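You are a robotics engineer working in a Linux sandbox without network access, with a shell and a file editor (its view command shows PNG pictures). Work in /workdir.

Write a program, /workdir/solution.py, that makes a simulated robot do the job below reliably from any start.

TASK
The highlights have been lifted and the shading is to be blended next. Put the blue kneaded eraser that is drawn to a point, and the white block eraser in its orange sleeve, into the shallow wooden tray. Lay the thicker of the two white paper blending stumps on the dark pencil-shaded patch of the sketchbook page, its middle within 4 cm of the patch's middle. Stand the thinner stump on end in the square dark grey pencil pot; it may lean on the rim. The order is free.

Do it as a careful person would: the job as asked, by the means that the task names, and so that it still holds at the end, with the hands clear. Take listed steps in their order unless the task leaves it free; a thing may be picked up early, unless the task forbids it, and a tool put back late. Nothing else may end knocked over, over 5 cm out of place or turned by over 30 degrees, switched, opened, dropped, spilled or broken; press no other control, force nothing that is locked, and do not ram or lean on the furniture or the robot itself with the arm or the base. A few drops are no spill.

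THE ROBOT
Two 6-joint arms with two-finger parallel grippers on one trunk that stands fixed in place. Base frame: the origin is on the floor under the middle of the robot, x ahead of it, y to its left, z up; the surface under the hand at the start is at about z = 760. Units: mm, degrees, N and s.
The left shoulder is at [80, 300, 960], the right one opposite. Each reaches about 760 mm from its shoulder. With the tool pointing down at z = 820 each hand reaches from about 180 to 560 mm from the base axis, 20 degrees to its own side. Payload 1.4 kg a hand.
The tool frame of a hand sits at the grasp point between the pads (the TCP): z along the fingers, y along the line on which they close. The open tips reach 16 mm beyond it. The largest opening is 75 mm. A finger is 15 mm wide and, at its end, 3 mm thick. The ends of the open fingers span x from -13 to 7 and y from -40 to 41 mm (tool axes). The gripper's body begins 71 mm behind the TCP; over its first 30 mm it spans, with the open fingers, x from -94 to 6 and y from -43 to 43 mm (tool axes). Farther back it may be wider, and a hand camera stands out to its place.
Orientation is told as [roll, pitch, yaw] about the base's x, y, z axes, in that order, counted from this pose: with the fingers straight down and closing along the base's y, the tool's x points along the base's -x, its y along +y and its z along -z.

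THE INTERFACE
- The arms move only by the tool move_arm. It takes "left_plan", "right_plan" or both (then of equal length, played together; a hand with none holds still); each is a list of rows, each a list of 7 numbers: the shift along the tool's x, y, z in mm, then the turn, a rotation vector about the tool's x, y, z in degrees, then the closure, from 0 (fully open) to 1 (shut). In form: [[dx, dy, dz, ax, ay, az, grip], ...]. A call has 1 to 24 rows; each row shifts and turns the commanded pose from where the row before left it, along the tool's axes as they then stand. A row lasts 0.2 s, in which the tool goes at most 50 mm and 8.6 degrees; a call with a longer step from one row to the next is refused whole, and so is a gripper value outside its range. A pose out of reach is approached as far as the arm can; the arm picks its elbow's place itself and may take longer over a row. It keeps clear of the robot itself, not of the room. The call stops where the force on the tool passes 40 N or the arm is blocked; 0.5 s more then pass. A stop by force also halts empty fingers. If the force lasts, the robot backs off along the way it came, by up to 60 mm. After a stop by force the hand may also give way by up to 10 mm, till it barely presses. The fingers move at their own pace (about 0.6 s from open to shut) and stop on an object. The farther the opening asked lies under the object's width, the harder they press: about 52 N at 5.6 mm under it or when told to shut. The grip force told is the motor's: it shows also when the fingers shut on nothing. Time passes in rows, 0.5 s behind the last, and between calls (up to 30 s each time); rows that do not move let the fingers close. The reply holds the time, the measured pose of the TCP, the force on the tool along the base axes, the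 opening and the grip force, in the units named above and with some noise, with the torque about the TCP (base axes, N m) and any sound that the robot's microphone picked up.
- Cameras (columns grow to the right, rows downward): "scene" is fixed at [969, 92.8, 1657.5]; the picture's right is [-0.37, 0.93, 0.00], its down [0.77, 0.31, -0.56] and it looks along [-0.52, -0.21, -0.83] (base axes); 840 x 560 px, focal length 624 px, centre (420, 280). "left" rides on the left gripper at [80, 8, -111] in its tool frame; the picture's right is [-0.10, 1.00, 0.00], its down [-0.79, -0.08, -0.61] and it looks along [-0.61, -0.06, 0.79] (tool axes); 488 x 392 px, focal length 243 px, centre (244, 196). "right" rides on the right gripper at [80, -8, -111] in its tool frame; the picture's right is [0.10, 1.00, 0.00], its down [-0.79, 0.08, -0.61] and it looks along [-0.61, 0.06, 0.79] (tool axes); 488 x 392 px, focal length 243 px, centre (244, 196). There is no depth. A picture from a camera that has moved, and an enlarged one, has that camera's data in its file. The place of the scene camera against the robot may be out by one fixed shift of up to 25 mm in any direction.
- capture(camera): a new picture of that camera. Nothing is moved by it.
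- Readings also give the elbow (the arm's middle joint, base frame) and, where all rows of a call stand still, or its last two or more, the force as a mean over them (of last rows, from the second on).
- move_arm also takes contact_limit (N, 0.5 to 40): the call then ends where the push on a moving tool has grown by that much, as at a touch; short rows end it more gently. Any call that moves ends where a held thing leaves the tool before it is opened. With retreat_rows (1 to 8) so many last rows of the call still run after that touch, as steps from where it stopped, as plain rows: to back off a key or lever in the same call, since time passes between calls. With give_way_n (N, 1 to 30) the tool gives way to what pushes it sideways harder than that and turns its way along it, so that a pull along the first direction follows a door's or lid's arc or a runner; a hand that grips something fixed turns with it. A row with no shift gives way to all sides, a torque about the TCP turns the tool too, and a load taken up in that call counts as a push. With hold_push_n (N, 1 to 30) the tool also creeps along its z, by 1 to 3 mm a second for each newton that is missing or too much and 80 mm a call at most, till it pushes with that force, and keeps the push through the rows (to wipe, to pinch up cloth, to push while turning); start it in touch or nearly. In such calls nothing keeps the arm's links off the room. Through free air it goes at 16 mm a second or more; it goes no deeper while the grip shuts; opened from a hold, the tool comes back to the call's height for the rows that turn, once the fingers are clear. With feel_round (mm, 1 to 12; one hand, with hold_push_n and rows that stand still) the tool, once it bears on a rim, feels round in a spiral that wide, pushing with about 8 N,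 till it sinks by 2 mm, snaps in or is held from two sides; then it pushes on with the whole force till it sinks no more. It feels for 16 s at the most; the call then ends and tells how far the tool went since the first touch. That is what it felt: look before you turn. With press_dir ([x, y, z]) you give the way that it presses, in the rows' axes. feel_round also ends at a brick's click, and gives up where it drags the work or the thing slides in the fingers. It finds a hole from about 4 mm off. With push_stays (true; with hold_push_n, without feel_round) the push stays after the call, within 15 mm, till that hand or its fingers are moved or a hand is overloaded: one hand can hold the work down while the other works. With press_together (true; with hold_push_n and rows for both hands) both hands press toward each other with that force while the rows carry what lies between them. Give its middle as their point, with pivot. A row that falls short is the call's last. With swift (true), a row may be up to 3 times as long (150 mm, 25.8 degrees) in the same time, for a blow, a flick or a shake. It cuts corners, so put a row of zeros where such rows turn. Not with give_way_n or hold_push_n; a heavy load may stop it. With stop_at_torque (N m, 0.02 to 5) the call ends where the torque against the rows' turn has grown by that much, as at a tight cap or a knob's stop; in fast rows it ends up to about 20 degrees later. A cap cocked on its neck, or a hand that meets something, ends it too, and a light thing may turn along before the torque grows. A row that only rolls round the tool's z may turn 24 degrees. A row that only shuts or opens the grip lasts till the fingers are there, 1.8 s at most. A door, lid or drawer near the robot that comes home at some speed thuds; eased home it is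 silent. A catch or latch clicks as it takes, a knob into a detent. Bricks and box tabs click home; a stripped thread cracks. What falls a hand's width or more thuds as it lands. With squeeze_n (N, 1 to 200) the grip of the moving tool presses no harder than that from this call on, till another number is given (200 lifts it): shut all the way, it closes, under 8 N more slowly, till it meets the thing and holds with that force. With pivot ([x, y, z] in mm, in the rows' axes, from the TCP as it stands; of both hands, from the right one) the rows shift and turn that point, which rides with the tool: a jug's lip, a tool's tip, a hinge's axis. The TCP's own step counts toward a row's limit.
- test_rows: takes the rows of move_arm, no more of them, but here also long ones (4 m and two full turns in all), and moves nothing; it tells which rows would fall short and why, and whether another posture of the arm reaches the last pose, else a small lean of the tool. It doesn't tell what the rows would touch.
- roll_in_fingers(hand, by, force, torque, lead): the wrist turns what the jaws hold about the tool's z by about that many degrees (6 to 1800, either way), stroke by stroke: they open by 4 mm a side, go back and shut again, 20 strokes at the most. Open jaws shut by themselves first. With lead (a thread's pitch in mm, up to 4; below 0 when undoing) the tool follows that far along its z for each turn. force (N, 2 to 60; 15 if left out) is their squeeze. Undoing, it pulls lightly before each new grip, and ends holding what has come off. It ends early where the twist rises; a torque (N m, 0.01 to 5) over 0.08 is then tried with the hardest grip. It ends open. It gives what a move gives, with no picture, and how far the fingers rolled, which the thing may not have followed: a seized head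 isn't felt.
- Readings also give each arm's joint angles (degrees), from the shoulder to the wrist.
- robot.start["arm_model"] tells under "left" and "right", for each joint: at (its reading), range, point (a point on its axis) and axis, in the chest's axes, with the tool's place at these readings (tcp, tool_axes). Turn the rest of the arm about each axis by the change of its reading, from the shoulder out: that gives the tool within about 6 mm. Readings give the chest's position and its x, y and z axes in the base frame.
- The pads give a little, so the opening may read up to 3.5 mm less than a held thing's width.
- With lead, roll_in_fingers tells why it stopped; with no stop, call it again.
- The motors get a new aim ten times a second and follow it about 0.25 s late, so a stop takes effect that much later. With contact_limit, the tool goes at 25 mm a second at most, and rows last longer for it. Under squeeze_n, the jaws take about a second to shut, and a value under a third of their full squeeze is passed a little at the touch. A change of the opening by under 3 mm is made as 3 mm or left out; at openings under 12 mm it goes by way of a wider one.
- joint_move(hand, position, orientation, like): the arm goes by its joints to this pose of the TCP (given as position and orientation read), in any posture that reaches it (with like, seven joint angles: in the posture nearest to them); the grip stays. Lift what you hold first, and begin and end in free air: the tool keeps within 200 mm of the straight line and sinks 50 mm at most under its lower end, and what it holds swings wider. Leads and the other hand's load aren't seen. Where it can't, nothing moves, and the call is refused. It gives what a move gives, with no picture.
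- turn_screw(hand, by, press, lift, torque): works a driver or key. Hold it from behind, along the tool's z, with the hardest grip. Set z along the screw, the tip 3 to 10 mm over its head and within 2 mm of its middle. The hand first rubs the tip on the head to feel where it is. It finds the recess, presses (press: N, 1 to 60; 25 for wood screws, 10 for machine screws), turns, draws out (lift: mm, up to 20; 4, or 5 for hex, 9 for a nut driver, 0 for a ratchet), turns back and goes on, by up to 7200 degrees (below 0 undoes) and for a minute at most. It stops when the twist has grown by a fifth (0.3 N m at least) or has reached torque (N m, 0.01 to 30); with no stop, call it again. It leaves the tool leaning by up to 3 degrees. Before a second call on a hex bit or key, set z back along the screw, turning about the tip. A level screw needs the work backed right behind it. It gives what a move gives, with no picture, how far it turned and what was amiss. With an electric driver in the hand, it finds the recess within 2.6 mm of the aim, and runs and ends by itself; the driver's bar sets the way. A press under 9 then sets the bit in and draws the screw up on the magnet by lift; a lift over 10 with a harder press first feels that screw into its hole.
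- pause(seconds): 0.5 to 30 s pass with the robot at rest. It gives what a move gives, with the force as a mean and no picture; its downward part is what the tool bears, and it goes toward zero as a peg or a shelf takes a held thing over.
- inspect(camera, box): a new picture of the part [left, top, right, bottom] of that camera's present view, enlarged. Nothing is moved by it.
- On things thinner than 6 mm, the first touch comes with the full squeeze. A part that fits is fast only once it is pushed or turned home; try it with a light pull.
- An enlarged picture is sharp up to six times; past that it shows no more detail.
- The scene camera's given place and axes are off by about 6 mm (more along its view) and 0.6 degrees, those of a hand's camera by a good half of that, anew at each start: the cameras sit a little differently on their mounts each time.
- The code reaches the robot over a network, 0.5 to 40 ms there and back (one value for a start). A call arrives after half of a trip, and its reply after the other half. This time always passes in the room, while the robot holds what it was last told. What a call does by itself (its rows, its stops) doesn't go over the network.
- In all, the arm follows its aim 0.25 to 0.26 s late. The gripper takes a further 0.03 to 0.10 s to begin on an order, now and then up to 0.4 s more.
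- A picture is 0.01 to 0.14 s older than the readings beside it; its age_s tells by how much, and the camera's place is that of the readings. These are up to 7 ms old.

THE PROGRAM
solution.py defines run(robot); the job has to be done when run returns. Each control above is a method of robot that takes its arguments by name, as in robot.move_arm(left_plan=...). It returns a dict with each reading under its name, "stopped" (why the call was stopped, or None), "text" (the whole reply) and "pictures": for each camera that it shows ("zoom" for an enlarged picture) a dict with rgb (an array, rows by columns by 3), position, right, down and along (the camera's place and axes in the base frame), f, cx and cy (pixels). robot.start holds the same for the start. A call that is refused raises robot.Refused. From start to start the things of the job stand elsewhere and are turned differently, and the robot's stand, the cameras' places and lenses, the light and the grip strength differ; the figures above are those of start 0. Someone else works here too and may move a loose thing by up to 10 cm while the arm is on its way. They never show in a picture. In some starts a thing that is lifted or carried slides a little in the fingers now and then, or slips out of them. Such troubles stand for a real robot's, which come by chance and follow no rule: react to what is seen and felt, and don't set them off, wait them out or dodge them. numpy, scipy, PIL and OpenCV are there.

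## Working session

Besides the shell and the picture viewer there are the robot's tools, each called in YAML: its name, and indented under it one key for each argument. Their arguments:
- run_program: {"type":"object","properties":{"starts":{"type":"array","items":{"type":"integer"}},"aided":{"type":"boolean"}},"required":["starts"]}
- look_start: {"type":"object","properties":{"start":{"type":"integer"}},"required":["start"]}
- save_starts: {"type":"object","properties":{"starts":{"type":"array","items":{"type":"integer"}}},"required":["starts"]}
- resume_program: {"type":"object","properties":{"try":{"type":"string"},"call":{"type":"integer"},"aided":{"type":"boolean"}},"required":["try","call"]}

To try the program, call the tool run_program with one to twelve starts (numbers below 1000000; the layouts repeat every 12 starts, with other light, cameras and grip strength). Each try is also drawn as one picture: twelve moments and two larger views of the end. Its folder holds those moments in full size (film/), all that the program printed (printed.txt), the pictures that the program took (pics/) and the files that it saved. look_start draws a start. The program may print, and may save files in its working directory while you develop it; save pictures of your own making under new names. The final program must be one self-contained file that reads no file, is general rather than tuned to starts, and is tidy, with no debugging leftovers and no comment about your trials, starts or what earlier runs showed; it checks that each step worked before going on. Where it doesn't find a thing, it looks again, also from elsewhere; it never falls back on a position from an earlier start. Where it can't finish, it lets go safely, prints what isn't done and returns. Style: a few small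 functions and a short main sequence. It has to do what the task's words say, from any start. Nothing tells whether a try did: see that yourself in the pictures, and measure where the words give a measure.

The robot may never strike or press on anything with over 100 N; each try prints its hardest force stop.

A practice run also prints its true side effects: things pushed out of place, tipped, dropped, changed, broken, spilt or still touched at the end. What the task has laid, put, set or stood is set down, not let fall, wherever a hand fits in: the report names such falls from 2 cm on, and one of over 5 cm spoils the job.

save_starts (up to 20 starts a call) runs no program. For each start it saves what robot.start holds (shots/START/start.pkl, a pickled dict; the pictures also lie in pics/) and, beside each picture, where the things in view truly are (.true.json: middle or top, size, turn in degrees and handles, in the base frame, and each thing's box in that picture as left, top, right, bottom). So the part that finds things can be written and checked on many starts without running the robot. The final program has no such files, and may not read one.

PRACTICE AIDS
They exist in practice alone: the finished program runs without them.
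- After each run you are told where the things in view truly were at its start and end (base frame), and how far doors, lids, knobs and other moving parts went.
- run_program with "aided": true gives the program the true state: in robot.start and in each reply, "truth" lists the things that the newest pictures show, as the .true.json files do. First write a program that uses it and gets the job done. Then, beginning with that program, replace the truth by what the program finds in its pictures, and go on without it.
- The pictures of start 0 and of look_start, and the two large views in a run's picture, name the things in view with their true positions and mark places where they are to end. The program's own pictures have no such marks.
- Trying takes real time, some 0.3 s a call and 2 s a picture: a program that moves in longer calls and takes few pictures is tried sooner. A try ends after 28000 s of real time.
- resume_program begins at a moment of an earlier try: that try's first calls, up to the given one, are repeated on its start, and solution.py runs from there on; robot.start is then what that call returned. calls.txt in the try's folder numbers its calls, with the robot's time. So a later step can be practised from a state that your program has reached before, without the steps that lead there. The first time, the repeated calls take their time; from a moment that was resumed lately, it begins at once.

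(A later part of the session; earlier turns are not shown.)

```bash
cd /workdir && cat parts/a_head.py parts/b_sight.py
```

```text
"""Tidy a drawing desk: both erasers into the tray, the thick blending stump onto
the shaded patch, the thin one upright into the pencil pot.

Things are found by fitting their known shapes to pictures: first in the scene
camera, then in the hand's camera as the hand comes near. Heights are found by
touch. Lengths are in mm and angles in degrees, in the base frame.
"""
from collections import namedtuple
from contextlib import suppress
from dataclasses import dataclass, replace
from itertools import product

import cv2
import numpy as np
from scipy.spatial import Delaunay
from scipy.spatial.transform import Rotation

TABLE = 760.0
FLOOR = TABLE + 3  # between the cloth and the page or the tray's bottom
DESK = np.array([500.0, 0.0, TABLE])  # the middle of what the arms can reach
UP = np.array([0.0, 0.0, 1.0])
TOOL_DOWN = np.diag([-1.0, 1.0, -1.0])

# Length, width and height of the things of the job.
SIZES = {
    "kneaded eraser": (46, 25, 17),
    "block eraser": (58, 22, 13),
    "thick stump": (145, 12, 12),
    "thin stump": (130, 8, 8),
    "tray": (190, 110, 18),
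    "pot": (78, 78, 98),
    "filled pot": (110, 110, 132),
    "patch": (195, 70, 5),
    "headphones": (190, 190, 85),
}
GOALS = {"kneaded eraser": "tray", "block eraser": "tray", "thick stump": "patch", "thin stump": "pot"}


class Setback(Exception):
    """A step did not work; the job goes on from a fresh look."""


@dataclass
class Thing:
    name: str
    xy: np.ndarray
    yaw: float
    score: float = 0.0
    floor: float = FLOOR  # the height of what it lies on

    @property
    def size(self):
        return SIZES[self.name]

    @property
    def axis(self):
        return heading(self.yaw)

    def at(self, z):
        return np.append(self.xy, z)

    def local(self, points):
        """Offsets of points from the middle, along and across the thing."""
        return (np.asarray(points)[..., :2] - self.xy) @ turn(UP * self.yaw)[:2, :2]

    def corners(self, bottom, top):
        half = np.array(self.size[:2]) / 2
        return np.array([self.at(z) + turn(UP * self.yaw) @ [*half * signs, 0]
                         for z in (bottom, top) for signs in product((-1, 1), repeat=2)])


def turn(vector):
    return Rotation.from_rotvec(vector, degrees=True).as_matrix()


def turn_vector(matrix):
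    return Rotation.from_matrix(matrix).as_rotvec(degrees=True)


def heading(yaw):
    return np.array([np.cos(np.radians(yaw)), np.sin(np.radians(yaw)), 0.0])


def norm(vector):
    return np.linalg.norm(vector, axis=-1)


def dot(a, b):
    return np.sum(a * b, axis=-1)


# ---------------------------------------------------------------- reading pictures

Colour = namedtuple("Colour", "light red blue")  # logarithms of blue, of red / green and of blue / red


class View:
    """A picture whose colours can be read at points of the room."""

    def __init__(self, picture, tint):
        self.origin = np.array(picture["position"], "f4")
        right, down, along = (np.array(picture[key]) for key in ("right", "down", "along"))
        self.lens = np.column_stack([picture["f"] * right + picture["cx"] * along,
                                     picture["f"] * down + picture["cy"] * along, along]).astype("f4")
        rgb = cv2.GaussianBlur(picture["rgb"].astype("f4"), (0, 0), 1) / tint
        red, green, blue = cv2.split(np.log(rgb / np.percentile(rgb[..., 1], 90) + 0.025))
        self.layers = np.array([blue, red - green, blue - red], "f4")
        self.layers[:, [0, -1], :] = self.layers[:, :, [0, -1]] = np.nan

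    def pixels(self, points):
        rays = (points.astype("f4") - self.origin) @ self.lens
        return (rays[..., :2] / np.maximum(rays[..., 2:], 1)).astype("i4")

    def hide(self, corners):
        """Blank out a convex body and what lies behind it."""
        mask = cv2.fillConvexPoly(np.zeros(self.layers.shape[1:], "u1"), cv2.convexHull(self.pixels(corners)), 1)
        self.layers[:, cv2.dilate(mask, np.ones((7, 7))) > 0] = np.nan

    def colours(self, points):
        _, rows, columns = self.layers.shape
        column, row = np.moveaxis(self.pixels(points), -1, 0)
        index = row.clip(0, rows - 1) * columns + column.clip(0, columns - 1)
        return Colour(*self.layers.reshape(3, -1).take(index, 1))

    def prober(self, middles, axis, rounded):
        """A reader of colours at offsets (along, across, up) from each of the middles.

        For a rounded thing, across is taken square to the line of sight.
        """
        side = np.cross(self.origin - middles if rounded else UP, axis).reshape(-1, 1, 3)
        side, middles = (side / norm(side)[..., None]).astype("f4"), middles[:, None].astype("f4")

        def probe(*offsets):
            along, across, up = (np.float32(o).reshape(-1, 1) for o in np.broadcast_arrays(*offsets))
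            return self.colours(middles + np.float32(along * axis + up * UP) + across * side)

        return probe


def tint_of(picture):
    """The colour that white paper has in this light."""
    rgb = cv2.blur(picture["rgb"], (5, 5)).reshape(-1, 3).astype("f4")
    rgb = rgb[(rgb.min(1) > 0.6 * rgb.max(1)) & (rgb.max(1) < 250)]
    white = np.median(rgb[rgb.min(1) >= np.percentile(rgb.min(1), 85)], 0)
    return white / white[1]


def page_of(view):
    """Points well inside the clean white paper on the table."""
    points = square(DESK, 500, 6)
    colour, side = view.colours(points), int(np.sqrt(len(points)))
    white = (abs(colour.red) < 0.08) & (abs(colour.blue) < 0.15) & (colour.light > -0.5)
    white &= table_outline(view).find_simplex(points[:, :2]) >= 0
    return points[cv2.erode(white.reshape(side, side).astype("u1"), np.ones((5, 5))).ravel() > 0]


def casts_in(picture, page, tint):
    """By what factors the page differs from a tint, wherever a picture shows it neither hidden nor overexposed."""
    view = View(picture, tint)
    view.layers[:, picture["rgb"].max(-1) > 244] = np.nan
    light, red, blue = view.colours(page)
    return np.exp(np.column_stack([red, 0 * red, red + blue]))[(abs(red) < 0.35) & (abs(blue) < 0.5) & (light > -0.6)]


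def ramp(value, none, full):
    """Evidence that grows from 0 to 1 as the value goes from `none` to `full`."""
    return np.clip((value - none) / (full - none), 0, 1)


def within(value, low, high, soft):
    return ramp(np.minimum(value - low, high - value), -soft, soft)


def share(evidence, parts=1):
    """The mean of evidence, multiplied over its parts. What is out of sight counts for a little over half."""
    evidence = np.where(np.isnan(evidence), 0.65, evidence)
    return evidence.reshape(len(evidence), parts, -1).mean(-1).prod(-1)


def grey(colour):
    return within(colour.red, -0.15, 0.22, 0.05) * within(colour.blue, -0.55, 0.25, 0.1)


def pale(colour):
    return grey(colour) * ramp(colour.light, -1.8, -1.4) * ramp(colour.red + colour.blue, 0.14, 0.06)


def dark(colour):
    return within(colour.red, -0.2, 0.3, 0.05) * within(colour.blue, -0.85, 0.3, 0.1) * ramp(colour.light, -0.4, -0.8)


def teal(colour):
    return within(colour.red, -0.42, -0.14, 0.04) * within(colour.blue, 0.07, 0.55, 0.04)


def cream(colour):
    return within(colour.red, 0.03, 0.26, 0.04) * within(colour.blue, -0.55, 0, 0.05)


def wood(colour, glare=0.0):
    return within(colour.red, 0.16 - glare / 3, 0.48, 0.04) * within(colour.blue, -1.15, glare - 0.42, 0.08)


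def lime(colour):
    return ramp(colour.red, 0, -0.1) * ramp(colour.blue, -0.5, -0.8)


def cloth(colour):
    return ramp(colour.blue, -1.0, -1.2)


# ---------------------------------------------------------------- how the things look

def oval(length, width, count=20):
    angles = np.linspace(0, 2 * np.pi, count, endpoint=False) - np.pi / 4
    return length / 2 * np.cos(angles), width / 2 * np.sin(angles)


def frame(length, width, count=24):
    along, across = oval(2, 2, count)
    reach = np.maximum(abs(along), abs(across))
    return length / 2 * along / reach, width / 2 * across / reach


def ridge(probe, along, width, up):
    """Evidence of a pale rod: lighter than the shade along its sides, and of another tint than what lies beside it."""
    core, evidence, shaded = probe(along, 0, up), 1, 0
    for side in (-1, 1):
        flank, rim, halo, beside = (probe(along, side * (width / 2 + out), up) for out in (-2, 1, 3, 5))
        shade, tint = core.light - np.minimum(rim.light, halo.light), beside.blue - core.blue
        lighter, tinted = ramp(shade, 0.03, 0.13), np.maximum(ramp(tint, 0, 0.04), ramp(tint, -0.02, -0.12))
        evidence = evidence * grey(flank) * (0.8 * np.maximum(lighter, tinted) + 0.2 * np.minimum(lighter, tinted))
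        shaded = np.maximum(shaded, ramp(shade, 0.06, 0.16))
    return evidence * shaded * pale(core)


def stump_likeness(probe, length, width, height):
    """A pale rod that ends in slim, darker tips."""
    def slim(along):
        core, sides = probe(along, 0, height / 2), [probe(along, across, height / 2) for across in (-8, 8)]
        return grey(core) * np.minimum(*[np.maximum(ramp(side.light - core.light, 0.02, 0.12),
                                                    ramp(core.blue - side.blue, 0.15, 0.4)) for side in sides])

    ends = np.repeat([-1, 1], 2)
    shaft = ridge(probe, np.linspace(-1, 1, 14) * (length / 2 - 1.6 * width), width, height / 2)
    neck, tip, beyond = (ends * (length / 2 + np.tile(out, 2)) for out in ((-24, -30), (-4, -7), (6, 12)))
    necks, tips = probe(neck, 0, height / 2), probe(tip, 0, height / 2)
    darker = 0.6 * grey(tips) * ramp(necks.light - tips.light, 0.05, 0.3)
    return (share(shaft, 2) * (0.35 + 0.65 * share(np.maximum(slim(tip), darker)))
            * (0.5 + 0.5 * share(1 - np.maximum(slim(beyond), ridge(probe, beyond, width, height / 2)))))


def kneaded_likeness(probe, length, width, height):
    """A teal drop whose point lies along its axis. Fingers may have pressed it narrower."""
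    def drop(length, width):
        along, across = oval(length, width)
        return probe(along, across * (1 - 0.7 * along / length), height / 2)

    core, inside, outside = drop(length - 11, 7), drop(length - 11, width - 11), drop(length + 13, width + 13)
    strength = share(within(core.red, -0.38, -0.19, 0.03))
    return share(teal(core), 4) * (0.6 + 0.4 * share(teal(inside))) * share(1 - teal(outside), 2) * (0.6 + 0.4 * strength)


def block_likeness(probe, length, width, height):
    """A white end, an orange sleeve with light lettering, and a white strip. Glare may turn the sleeve grey."""
    end = probe(np.tile([12, 25], 4), np.repeat([-7.5, -3, 3, 7.5], 2), height)
    around = probe(np.tile([17, 34], 4), [-17, -8, -14, -3, 14, 3, 17, 8], height)
    along = np.linspace(-21, 4, 7)
    sleeve, beside = (probe(np.tile(along, 2), np.repeat([-across, across], 7), height) for across in (7.5, 19))
    orange = (ramp(sleeve.red - end.red.mean(-1, keepdims=True), 0.04, 0.12) * ramp(sleeve.red, 0.75, 0.65)
              * ramp(end.blue.mean(-1, keepdims=True) - sleeve.blue, 0.0, 0.15))
    glaring = 0.9 * grey(sleeve) * np.maximum(cloth(beside), wood(beside))
    letters = probe(along, 0, height).light.mean(-1) - sleeve.light.reshape(-1, 2, 7).mean(-1).max(-1)
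    strip = grey(probe(-27.5, [-7, 0, 7], height))
    return (share(pale(end)) ** 2 * share(np.fmax(orange, glaring), 2) * (0.5 + 0.5 * share(ramp(letters, 0.03, 0.13)))
            * (0.6 + 0.4 * share(strip)) * (0.4 + 0.6 * share(ramp(end.light - around.light, 0.05, 0.4))))


def tray_likeness(probe, length, width, height):
    """Wood that ends on all four sides, with no cloth showing inside."""
    def ring(out):
        return probe(*frame(length + out, width + out, 32), height)

    rim = np.nan_to_num(np.fmax(wood(ring(-6), 0.1), wood(ring(-20), 0.1)), nan=0.9)
    outside = np.nan_to_num(1 - wood(ring(15)), nan=0.8)
    inside = np.nan_to_num(1 - cloth(ring(-42)), nan=1)
    return np.sqrt(share(rim * outside * inside, 4) * share(np.fmax(wood(ring(-42), 0.2), wood(ring(-80), 0.2))))


def pot_likeness(probe, length, width, height):
    """A dark grey box with a darker hollow, among things of other colours."""
    rim, hollow = probe(*frame(length - 3, width - 3), height), probe(*frame(length - 16, width - 16), height)
    base = probe(*frame(length - 10, width - 10), 4)
    outside = sum(share(1 - dark(probe(*frame(length + 14, width + 14), up))) for up in (0, height))
    return (share(dark(rim)) * share(dark(base)) * share(dark(hollow))
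            * share(ramp(rim.light - hollow.light, 0.03, 0.15)) * np.minimum(1, np.sqrt(outside)))


def patch_likeness(probe, length, width, height):
    """A dark half oval on the light page, whose straight side, on its left, is the page's edge."""
    angles, left = np.radians(np.linspace(8, 172, 21)), 0.38 * width
    inside, outside = (probe((length / 2 + out) * np.cos(angles),
                             left - np.minimum((width + 10 + out) * np.sin(angles), width + out), height)
                       for out in (-7, 6))
    along = np.linspace(-0.4, 0.4, 9) * length
    straight, edge = probe(along, left - 7, height), probe(along, left + 7, height)
    return (share(grey(inside) * pale(outside) * ramp(outside.light - inside.light, 0.1, 0.4), 3)
            * share(grey(straight)) * (0.4 + 0.6 * share(1 - grey(edge))))


def headphones_likeness(probe, length, width, height):
    along, across = np.meshgrid(*[np.linspace(-55, 55, 9)] * 2)
    return ramp(np.nan_to_num(lime(probe(along, across, height / 2))).mean(-1), 0, 0.3)


def cream_rod(probe, along):
    """Evidence of the thin stump in the air, where the cloth's glow tints it."""
    core = probe(along, 0, 0)
    evidence = cream(core)
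    for side in (-1, 1):
        flank, beside = probe(along, 2 * side, 0), probe(along, 7 * side, 0)
        contrast = np.maximum((core.light - beside.light) / 3, abs(core.blue - beside.blue))
        evidence = evidence * ramp(core.light - flank.light, 0.5, 0.25) * ramp(contrast, 0.04, 0.12)
    return evidence


def foot_likeness(probe):
    """A shaft that begins a little way from the point, which is too slim and dim to count."""
    shaft = np.linspace(15, 81, 12)
    blends_in = 0.5 * np.min([cream(probe(shaft, across, 0)) for across in (-7, 0, 7)], 0)
    return (share(np.maximum(cream_rod(probe, shaft), blends_in), 3) * share(ramp(probe(shaft, 0, 0).light, -2.4, -0.6))
            * (0.2 + 0.8 * share(1 - cream_rod(probe, [7, 3, -1, -5]))))


def stump_middle(probe, length, width, height):
    core, ring = probe(0, 0, height / 2), probe(*oval(width + 3, width + 3, 8), height / 2)
    return pale(core) * ramp(core.light - ring.light, 0.08, 0.16)


# For each thing: its likeness, the least score that counts, a quick test for its middle,
# the step of the search, and the turn after which it looks the same.
Look = namedtuple("Look", "likeness least sieve spacing period")
LOOKS = {
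    "kneaded eraser": Look(kneaded_likeness, 0.75, lambda probe, *size: teal(probe(0, 0, 8)), 3, 360),
    "block eraser": Look(block_likeness, 0.68, lambda probe, *size: pale(probe(*oval(36, 36), 13)), 3.5, 360),
    "thick stump": Look(stump_likeness, 0.6, stump_middle, 3, 180),
    "thin stump": Look(stump_likeness, 0.55, stump_middle, 2.5, 180),
    "tray": Look(tray_likeness, 0.53, lambda probe, *size: wood(probe(*oval(80, 80), 4), 0.2), 7, 180),
    "pot": Look(pot_likeness, 0.45, lambda probe, *size: dark(probe(0, 0, 50)), 6, 90),
    "patch": Look(patch_likeness, 0.42, lambda probe, *size: grey(probe(*oval(50, 50), 5)), 9, 360),
    "headphones": Look(headphones_likeness, 0.4, lambda probe, *size: lime(probe(*oval(70, 70), 40)), 16, 1),
}


def square(middle, reach, spacing):
    offsets = np.arange(-int(reach / spacing), int(reach / spacing) + 1) * spacing
    return middle + np.stack(np.meshgrid(offsets, offsets, 0), -1).reshape(-1, 3)


def table_outline(view):
    """The outline round the table's cloth, drawn out to the far side, where the picture may end early."""
    points = square(DESK, 800, 4)
    side = int(np.sqrt(len(points)))
    seen = np.nan_to_num(cloth(view.colours(points))).reshape(side, side) > 0.5
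    seen = cv2.morphologyEx(cv2.medianBlur(seen.astype("u1"), 3), cv2.MORPH_OPEN, np.ones((7, 7)))
    points = points[cv2.dilate(seen, np.ones((5, 5))).ravel() > 0, :2]
    return Delaunay(cv2.convexHull(np.vstack([points, points + [400, 0]]).astype("f4"))[:, 0])


def best_fits(view, name, middles, yaws):
    scores = np.array([LOOKS[name].likeness(view.prober(middles, heading(yaw), "stump" in name), *SIZES[name]) for yaw in yaws])
    return scores.max(0), yaws[scores.argmax(0)]


def find(view, name, middle, reach, count=1, outline=None, yaw=None):
    """The places near a point on a level surface that look most like the thing, the best first."""
    _, _, sieve, spacing, period = LOOKS[name]
    length, width, height = SIZES[name]
    turn_step = min(15, 208 * spacing / length)
    middles = square(middle, reach, spacing)
    if outline is not None:
        middles = middles[outline.find_simplex(middles[:, :2]) >= 0]
    middles = middles[(sieve(view.prober(middles, heading(0), False), *SIZES[name]) > 0.3).any(-1)]
    if not len(middles):
        return []
    yaws = np.arange(0, period, turn_step) if yaw is None else yaw + np.arange(-4, 5) * min(turn_step, 5)
    scores, yaws = best_fits(view, name, middles, yaws)
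    found = []
    for _ in range(count + 2):
        best = scores.argmax()
        near = square(middles[best], max(8, 1.5 * spacing), spacing / 4)
        fine, fine_yaws = best_fits(view, name, near, yaws[best] + np.linspace(-1, 1, 9) * turn_step)
        top = fine >= 0.97 * fine.max()
        found.append(Thing(name, near[top, :2].mean(0), fine_yaws[top].mean(), fine.max(), middle[2]))
        scores[(abs(found[-1].local(middles)) < [length / 2 + 20, width / 2 + 8]).all(-1)] = 0
    return sorted(found, key=lambda thing: -thing.score)[:count]


def sight(view, thing, reach, lenience=1.0, aligned=False):
    """The thing as a view shows it near where it is thought to be (if `aligned`, turned much as thought), or None."""
    found = find(view, thing.name, thing.at(thing.floor), reach, yaw=thing.yaw if aligned else None)
    return turned_like(found[0], thing) if found and found[0].score > LOOKS[thing.name].least * lenience else None


def turned_like(seen, known):
    """The sighting with that of its equal-looking turns which is nearest to the known one."""
    period = LOOKS[seen.name].period
    return replace(seen, yaw=known.yaw + (seen.yaw - known.yaw + period / 2) % period - period / 2)


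def recognise(view, known):
    """The thing close to its known place. A hand's camera is not quite where it is read, so the height is fitted too."""
    def belief(seen):
        return seen.score * np.exp(-((seen.floor - FLOOR) / 40) ** 2 - (norm(seen.xy - known.xy) / 70) ** 2)

    fits = [sight(view, replace(known, floor=FLOOR + lift), 45, 0.7, True) for lift in range(-24, 25, 8)]
    return max(filter(None, fits), key=belief, default=None)


def foot_error(view, foot, axis):
    """How far, across the line of sight, a held stump's lower end is from where it is reckoned to be."""
    line = (foot - view.origin) / norm(foot - view.origin)
    feet = square(foot, 60, 2)
    scores = np.max([foot_likeness(view.prober(feet, turn(line * tilt) @ axis, True)) for tilt in range(-28, 29, 4)], 0)
    scores = scores * (1 - 0.5 * (norm(feet - foot) / 70) ** 2)
    if scores.max() < 0.3:
        return None
    error = feet[(scores > 0.9 * scores.max()) & (norm(feet - feet[scores.argmax()]) < 15)].mean(0) - foot
    return error - dot(error, line) * line


def pot_is_filled(view, pot):
    """Whether a piece of a stump shows in the pot's mouth or over its rim."""
    def in_mouth(probe):
        core, sides = probe([-4, 0, 4], 0, 0), [probe([-4, 0, 4], across, 0) for across in (-8, 8)]
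        return share(grey(core) * ramp(core.light - np.maximum(sides[0].light, sides[1].light), 0.3, 0.6))

    def over_rim(probe):
        along = np.linspace(2, 20, 7)
        return share(cream_rod(probe, along) * ramp(probe(along, 0, 0).light, -2.6, -2.2))

    spots = square(pot.at(TABLE + pot.size[2]), 55, 1.5)
    inset = pot.size[0] / 2 - abs(pot.local(spots)).max(-1)
    leans = [turn(heading(yaw) * 18) @ UP for yaw in range(0, 360, 30)]
    return (max(in_mouth(view.prober(spots[inset > 9], heading(yaw), True)).max() for yaw in range(0, 180, 15)) > 0.8
            or max(over_rim(view.prober(spots[(inset > 2) & (inset < 12)], lean, True)).max() for lean in leans) > 0.8)
```

```bash
cd /workdir && cat parts/c_arm.py parts/d_plan.py parts/e_hand.py
```

```text
# ---------------------------------------------------------------- the arm's geometry

ARM_FOOT = np.array([60.0, 300.0, 960.0])  # of the left arm; the right one mirrors it
SHOULDER, UPPER_ARM, FOREARM, WRIST = 20.0, 263.9, 252.3, 73.9
FOREARM_KINK = 13.8
TCP_FROM_WRIST = np.array([44.0, 0.0, 166.5])
JOINT_LOW = np.array([-110.0, -60.0, 28.0, -88.0, 2.0, -118.0])
JOINT_HIGH = np.array([110.0, 118.0, 165.0, 88.0, 178.0, 118.0])
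TRUNK_FRONT, TRUNK_TOP = 145.0, 860.0
MIRROR = {"left": np.array([1, 1, 1]), "right": np.array([1, -1, 1])}
FINGERTIP = np.array([-2.0, 0.0, 16.0])


def joints_for(side, position, axes):
    """The six joint angles for tool poses (arrays of them, too); NaN out of reach."""
    x, z = axes[..., 0] * MIRROR[side], axes[..., 2] * MIRROR[side]
    wrist = (position - axes @ TCP_FROM_WRIST) * MIRROR[side] - ARM_FOOT
    radius = norm(wrist[..., :2])
    out = wrist * [1, 1, 0] / radius[..., None]
    swing = np.arcsin(np.clip(dot(z, np.cross(UP, out)), -1, 1))
    pitch = np.arctan2(dot(z, out), z[..., 2]) % (2 * np.pi)
    hinge = np.sin(pitch)[..., None] * UP - np.cos(pitch)[..., None] * out
    roll = np.arctan2(dot(x, np.cross(z, hinge)), -dot(x, hinge))
    r, h = radius - SHOULDER - WRIST * np.sin(pitch), wrist[..., 2] - WRIST * np.cos(pitch)
    cosine = (r * r + h * h - UPPER_ARM**2 - FOREARM**2) / (2 * UPPER_ARM * FOREARM)
    bend = np.arccos(np.where(abs(cosine) <= 1, cosine, np.nan))
    lift = np.arctan2(r, h) - np.arctan2(FOREARM * np.sin(bend), UPPER_ARM + FOREARM * np.cos(bend))
    angles = [-np.arctan2(out[..., 1], out[..., 0]), lift, bend, pitch - lift - bend, swing, roll]
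    return np.degrees(np.stack(angles, -1)) + [0, 0, FOREARM_KINK, -FOREARM_KINK, 90, 0]


def pose_for(side, joints):
    """The tool's position and axes at six joint angles."""
    out = heading(-joints[0])
    slopes = np.radians(np.cumsum(joints[1:4]) - [0, FOREARM_KINK, 0])
    upper, fore, link = (np.sin(s) * out + np.cos(s) * UP for s in slopes)
    hinge = np.cross(link, np.cross(UP, out))
    z = turn(hinge * (joints[4] - 90)) @ link
    x = turn(-z * joints[5]) @ -hinge
    wrist = ARM_FOOT + SHOULDER * out + UPPER_ARM * upper + FOREARM * fore + WRIST * link
    x, z, wrist = x * MIRROR[side], z * MIRROR[side], wrist * MIRROR[side]
    axes = np.column_stack([x, np.cross(z, x), z])
    return wrist + axes @ TCP_FROM_WRIST, axes


def joint_room(side, position, axes):
    """Degrees left to the nearest joint limit, where 1.5 mm of reach count as one; negative where there are none."""
    joints = joints_for(side, position, axes)
    span, longest = ((UPPER_ARM + FOREARM) * np.cos(np.radians(elbow - FOREARM_KINK) / 2)
                     for elbow in (joints[..., 2], JOINT_LOW[2]))
    room = np.minimum(joints - JOINT_LOW, JOINT_HIGH - joints).min(-1)
    return np.nan_to_num(np.minimum(room, (longest - span) / 1.5), nan=-99)


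def above(side, position, axes, height):
    """Straight above a pose where the arm reaches that, else back towards its shoulder as well."""
    inward = (ARM_FOOT * MIRROR[side] - position) * [1, 1, 0]
    options = [position + height * (UP + slant * inward / norm(inward)) for slant in (0.0, 0.3, 0.6, 1.0)]
    return next((option for option in options if joint_room(side, option, axes) > -2), options[-1])


def hull(gap):
    """Points on the outside of the hand in tool axes: (fingers, everything behind them)."""
    fingers = [(x, s * (gap / 2 + 3 + 0.25 * (16 - z)), z)
               for z, back in ((16, -9), (0, -25), (-16, -42), (-33, -60))
               for x in np.linspace(back, 5, 3) for s in (-1, 1)]
    wide = max(45, gap / 2 + 25)
    body = list(product(np.linspace(-94, 6, 5), (-wide, 0, wide), (-52, -90)))
    wrist = list(product((-76, -44, -12), (-32, 32), (-125, -165, -200)))
    camera = list(product((45, 70, 96), (-20, 20), (-110, -135)))
    return np.array(fingers), np.array(body + wrist + camera, float)


def silhouette(gap):
    """The corners, in tool axes, of what the hand hides from its own camera: two fingers and the body."""
    finger = ((5, 16, 2), (-9, 16, 2), (5, -30, 13), (-60, -33, 8), (5, -52, 24), (-90, -52, 24))
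    fingers = [[(x, side * (gap / 2 + out), z) for x, z, thickness in finger for out in (0, thickness)] for side in (-1, 1)]
    return [np.array(part) for part in (*fingers, list(product((-94, 6), (-50, 50), (-55, -100))))]


def distance_to(thing, points):
    """How far points lie from a thing; of the tray only the rim counts."""
    beyond = abs(thing.local(points)) - np.array(thing.size[:2]) / 2
    aside = norm(np.maximum(beyond, 0)) + np.minimum(beyond.max(-1), 0)
    aside = abs(aside) if thing.name == "tray" else aside
    above = points[..., 2] - TABLE - thing.size[2]
    return np.hypot(np.maximum(aside, 0), np.maximum(above, 0)) + np.minimum(np.maximum(aside, above), 0)


def crowding(room):
    """A cost for the room, in mm, that is left to the nearest obstacle."""
    return 3 * np.clip(1 - room / 30, 0, 1) ** 2


def strain(side, position, axes, gap, obstacles):
    """A cost for tool poses that grows near joint limits, obstacles and the trunk."""
    fingers, body = (position[..., None, :] + part @ np.swapaxes(axes, -1, -2) for part in hull(gap))
    off_trunk = np.maximum(body[..., 0] - TRUNK_FRONT, body[..., 2] - TRUNK_TOP)
    room = np.minimum(body[..., 2] - TABLE - 15, off_trunk - 10).min(-1)
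    for thing in obstacles:
        room = np.minimum(room, distance_to(thing, body).min(-1))
        room = np.minimum(room, distance_to(thing, fingers).min(-1) + 6)
    slack = joint_room(side, position, axes)
    cost = crowding(room) + 2 * np.clip(1 - slack / 20, 0, 1) ** 2
    return np.where((room > 4) & (slack > 3), cost, np.inf)


# ---------------------------------------------------------------- choosing how to grip and set down

GRIP_SHIFTS = {"kneaded eraser": (0,), "block eraser": (0, -10, 10),
               "thick stump": (0, -20, 20, -38, 38, -50, 50), "thin stump": (0, -20, 20, -42, 42)}
SPARE_GAP = 24.0  # the fingers come down this much wider than the thing
LOOK_HEIGHT = 105.0
CARRY_HEIGHT = 50.0
POT_APPROACH = 154.0  # the stump's foot starts this far above the pot's floor

# Where a thing may be set down, and a line of sight (point, direction) that the hand is to leave free on its way there.
Places = namedtuple("Places", "middles frames costs sightline", defaults=[None])


@dataclass
class Grip:
    """A way to take a lying thing from above, closing across it."""
    side: str
    shift: float  # of the pads along the thing, from its middle
    flip: float   # 0: the camera is on the side that the thing's axis points to; 180: opposite
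    lean: float   # along the thing, fingertips away from the camera
    roll: float   # about the thing

    def pose(self, thing):
        """The tool's pose with the pads beside the thing and the lower fingertip on the floor."""
        axes = (turn(UP * (thing.yaw + self.flip + 180)) @ turn([self.roll, 0, 0])
                @ turn([0, -self.lean, 0]) @ TOOL_DOWN)
        tip_height = 7 * abs(axes[2, 0]) + (thing.size[1] + SPARE_GAP) / 2 * abs(axes[2, 1])
        middle = thing.at(thing.floor + thing.size[2] / 2) + self.shift * thing.axis
        tips = middle + axes[:, 2] * (tip_height - thing.size[2] / 2) / axes[2, 2]
        return tips - axes @ FINGERTIP, axes

    def look_pose(self, thing):
        """A pose above, from which the hand's camera sees the whole thing."""
        position, axes = replace(self, shift=self.shift / 3).pose(thing)
        back = -axes[:, 2] if self.lean > 0 else UP
        return position + LOOK_HEIGHT * back, axes


def held_at(position, axes, thing):
    """A lying thing's middle and axes, told in the frame of the tool that grips it."""
    return (thing.at(thing.floor + thing.size[2] / 2) - position) @ axes, axes.T @ turn(UP * thing.yaw)


def lying_places(thing, spots, obstacles):
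    """Places for a thing that lies at one of the spots (xy, yaw, cost)."""
    xy, yaws, costs = map(np.array, zip(*spots))
    middles = np.column_stack([xy, np.full(len(xy), FLOOR + thing.size[2] / 2)])
    frames = turn(np.outer(yaws, UP))
    points = middles[:, None] + np.linspace(-0.5, 0.5, 7)[:, None] * thing.size[0] * frames[:, None, :, 0]
    return Places(middles, frames, costs + sum(crowding(distance_to(other, points).min(-1)) for other in obstacles))


def goal_places(thing, goal, obstacles):
    """Places on the patch's middle or in either half of the tray, best along it."""
    alongs, askew = ((0,), 2.0) if goal.name == "patch" else ((-38, 38), 0.3)
    return lying_places(thing, [(goal.xy + along * goal.axis[:2], goal.yaw + spin, askew * np.sin(np.radians(spin)) ** 2)
                                for along, spin in product(alongs, range(0, 360, 15))], obstacles)


def standing_places(thing, pot, eye):
    """Places for a stump on either end in the pot's middle, leaning to a corner and not seen end on by the scene camera."""
    foot, places = pot.at(FLOOR + POT_APPROACH), []
    line = (eye - foot) / norm(eye - foot)
    for corner, (tilt, cost) in product(pot.yaw + np.arange(45, 360, 90), ((12, 0.0), (16, 0.8))):
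        lean = turn(heading(corner + 90) * tilt)
        cost += 1.5 * ramp(norm(np.cross(line, lean @ UP)), 0.4, 0.1)
        places += [(pot.at(FLOOR) + lean @ UP * thing.size[0] / 2, lean @ turn(UP * spin) @ turn([0, end, 0]), cost)
                   for end, spin in product((90, -90), range(0, 360, 10))]
    return Places(*map(np.array, zip(*places)), (foot, line))


def best_place(side, held, places, rise, obstacles, like=None):
    """The cheapest tool pose that puts the held thing in one of the places: (cost, position, axes)."""
    middles, frames, costs, sightline = places
    axes = frames @ held[1].T
    positions = middles - axes @ held[0]
    able = joint_room(side, positions, axes) > 3
    if able.any():
        positions, axes = positions[able], axes[able]
        costs = (costs[able] + strain(side, positions, axes, 30, obstacles)
                 + 0.5 * strain(side, positions + rise * UP, axes, 30, obstacles))
        if sightline:
            body = (positions + rise * UP - sightline[0])[:, None] + hull(30)[1] @ np.swapaxes(axes, -1, -2)
            costs += 1.2 * ramp(norm(np.cross(body, sightline[1])).min(-1), 45, 15)
        if like is not None:
            costs += norm(turn_vector(like.T @ axes)) / 300
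        best = np.argmin(costs)
        if np.isfinite(costs[best]):
            return costs[best], positions[best], axes[best]
    return np.inf, None, None


def choose_grip(thing, places, rise, obstacles, failed=(), anywhere=False):
    """The grip, of either hand, that best serves taking the thing and setting it down: (cost, grip).

    Grips like those that have failed cost more. With `anywhere`, the thing counts as lying wherever it is easy to take.
    """
    leans = (0, 10, -10, 20, 30, 40, 46) + ((-18, -25) if thing.name == "thin stump" else ())
    gap = thing.size[1] + SPARE_GAP
    ranked = []
    for values in product(MIRROR, GRIP_SHIFTS[thing.name], (0, 180), leans, (0, -6, 6, -12, 12)):
        grip = Grip(*values)
        cost = (grip.lean / 30) ** 2 + (grip.roll / 7) ** 2 + (grip.shift / 45) ** 2
        cost += 0.5 * sum((other.side, other.flip, other.lean) == (grip.side, grip.flip, grip.lean) for other in failed)
        if not anywhere:
            position, axes = grip.pose(thing)
            stations = np.array([position, position + CARRY_HEIGHT * UP, grip.look_pose(thing)[0]])
            cost += strain(grip.side, stations, axes[None], gap, obstacles) @ [1, 0.25, 0.25]
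        ranked.append((cost, grip))
    best_cost, best = np.inf, None
    for cost, grip in sorted(ranked, key=lambda entry: entry[0]):
        if cost >= best_cost:
            break
        cost += best_place(grip.side, held_at(*grip.pose(thing), thing), places, rise, obstacles)[0]
        if cost < best_cost:
            best_cost, best = cost, grip
    return best_cost, best


# ---------------------------------------------------------------- moving a hand

OPEN_GAP = 75.0
FRICTION_LAG = np.array([0.12, 0.6, 0.25, 0.25, 0.15, 0.2])  # degrees that each joint trails its aim
TOUCH_RANGE = 32.0  # how far from the reckoned height a surface may be felt
PARK_JOINTS = np.array([-66.0, 20.0, 80.0, 70.0, 90.0, 0.0])

Load = namedtuple("Load", "held points source")  # how a thing sits in the hand, and the pose that took it


class Hand:
    """One arm. Its joints are soft, so it keeps the commanded pose (aim) beside the one it reads."""

    def __init__(self, robot, side, page, tint):
        self.robot, self.side, self.page, self.tint = robot, side, page, tint
        self.casts = casts_in(robot.start["pictures"][side], page, tint)
        self.closure = 0.0
        self.load = None
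        self.note(robot.start)
        self.aim = self.position, self.axes

    def note(self, reply):
        self.position = np.array(reply[f"{self.side}_position"])
        angles = reply[f"{self.side}_orientation"]
        self.axes = Rotation.from_euler("xyz", angles, degrees=True).as_matrix() @ TOOL_DOWN
        self.joints = np.delete(reply[f"{self.side}_joint angles"], 2)
        self.gap = reply[f"{self.side}_finger_gap"]

    def view(self):
        """A new picture without the fingers, its colours set by all that this camera has shown of the page."""
        picture = self.robot.capture(camera=self.side)["pictures"][self.side]
        self.casts = np.vstack([self.casts, casts_in(picture, self.page, self.tint)])
        view = View(picture, self.tint * (np.median(self.casts, 0) if len(self.casts) > 150 else 1))
        for part in silhouette(self.gap):
            view.hide(self.position + part @ self.axes.T)
        return view

    def play(self, rows, **options):
        for first in range(0, len(rows), 24):
            plan = [[*map(float, row), self.closure] for row in rows[first:first + 24]]
            try:
                reply = self.robot.move_arm(**{f"{self.side}_plan": plan}, **options)
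            except self.robot.Refused as refusal:
                reply = {**self.robot.pause(seconds=0.5), "stopped": str(refusal)}
            self.note(reply)
            if trouble := reply["stopped"] or (self.load and self.gap < 2 and "it slipped from the fingers"):
                self.aim = self.position, self.axes
                if not (self.closure < 1 and "left the tool" in trouble):  # loose fingers lose a thing as it lands
                    raise Setback(trouble)

    def follow(self, poses, stride=30.0):
        """Go through the poses in straight lines, by at most `stride` mm a row."""
        rows = []
        for position, axes in poses:
            shift, spin = position - self.aim[0], turn_vector(self.aim[1].T @ axes)
            count = int(max(1, np.ceil(norm(shift) / stride), np.ceil(norm(spin) / 8)))
            rows += [[*shift @ self.aim[1] @ turn(spin * i / count) / count, *spin / count] for i in range(count)]
            self.aim = position, axes
        self.play(rows)

    def set_gap(self, gap, **options):
        self.closure = float(np.clip(1 - gap / OPEN_GAP, 0, 1))
        self.play([np.zeros(6)] * 4, **options)

    def shut(self):
        """Close till the fingers stand still, which takes a while with a light squeeze."""
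        gap = np.inf
        while gap - self.gap > 1:
            gap = self.gap
            self.set_gap(0)

    def travel(self, position, axes, obstacles=()):
        """Swing to a pose by the joints, high when empty and low over the table when laden."""
        start, goal = self.joints, joints_for(self.side, position, axes)
        if np.isnan(goal).any():
            raise Setback("a pose is out of reach")
        points = np.vstack([*hull(self.gap), *(self.load.points if self.load else ())])
        lowest = TABLE + (40 if self.load else 150)
        margins = [(other, 45 if other.size[2] > 50 else 20) for other in obstacles]
        poses = []
        for joints in np.linspace(start, goal, 2 + int(abs(goal - start).max() / 4)):
            for _ in range(90):
                pose = pose_for(self.side, joints)
                placed = pose[0] + points @ pose[1].T
                if placed[:, 2].min() > lowest and all(distance_to(o, placed).min() > margin for o, margin in margins):
                    break
                joints[1] -= 0.5
            poses.append(pose)
        self.follow(poses + [(position, axes)], 45.0)

    def reach(self, position, axes, stride=10.0):
        """Go to a pose close by, leading each joint by what its friction holds it back."""
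        goal, lead = joints_for(self.side, position, axes), joints_for(self.side, *self.aim) - self.joints
        if np.isnan(goal).any():
            raise Setback("a pose is out of reach")
        way = np.sign(goal - self.joints) * (abs(goal - self.joints) > 0.1)
        lead = np.nan_to_num(lead)
        lead = np.where(way == 0, lead, way * np.maximum(way * lead, FRICTION_LAG))
        self.follow([pose_for(self.side, goal + lead)], stride)

    def lower_to(self, position, axes):
        """Come down to a pose in free air, the last bit in a move of its own."""
        if self.position[2] > position[2] + 15 or norm((position - self.position)[:2]) > 4:
            self.reach(position + 8 * UP, axes)
        self.reach(position, axes)

    def touch_down(self, position, axes):
        """Sink towards a pose, and past it if need be, till the hand stops following; then stop pressing."""
        step = max(3.5, norm((position - ARM_FOOT * MIRROR[self.side])[:2]) / 100)  # stretched out, the arm has more play
        heights = [self.position[2]]
        while len(heights) < 3 or heights[-3] - heights[-1] > 0.4 * step:
            if heights[-1] < position[2] - TOUCH_RANGE:
                raise Setback("the hand felt nothing under it")
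            self.reach(np.append(position[:2], heights[-1] - step), axes)
            heights.append(self.position[2])
        lead = np.nan_to_num(joints_for(self.side, *self.aim) - self.joints)
        self.follow([pose_for(self.side, self.joints + np.clip(lead, -FRICTION_LAG, FRICTION_LAG))])
        if heights[-1] > position[2] + TOUCH_RANGE:
            raise Setback("the hand met something on its way down")

    def touch_along(self, position, axes, ray, onward=0.0):
        """Touch down at a pose that is known only to lie along a camera's ray; returns how far it was out.

        The height that is felt tells where on the ray it is. The hand ends there, shifted by `onward`.
        """
        self.touch_down(position, axes)
        error = ray * (self.position[2] - position[2]) / ray[2]
        position = position + error + onward
        if norm(position - self.position) > 6:
            self.rise(10)
            self.lower_to(position + 8 * UP, axes)
            self.touch_down(position, axes)
        return error

    def rise(self, height):
        self.reach(above(self.side, self.position, self.axes, height), self.axes)

    def let_go(self):
        """Open slowly, so that nothing is flicked or rolled, and lift the hand clear."""
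        self.load, gap = None, self.gap
        self.set_gap(gap + 8)
        self.set_gap(max(gap, 6) + 21)
        self.rise(110)

    def set_down(self, position, axes, obstacles):
        self.travel(position + CARRY_HEIGHT * UP, axes, obstacles)
        self.lower_to(position + 28 * UP, axes)
        if self.gap > 14:  # at the touch, shut fingers would bite into putty; narrow openings cannot be held
            self.closure = 1 - self.gap / OPEN_GAP
        self.touch_down(position, axes)
        self.let_go()

    def park(self):
        self.closure = 0.0
        if abs(self.joints - PARK_JOINTS).max() > 8:
            self.travel(*pose_for(self.side, PARK_JOINTS))
```

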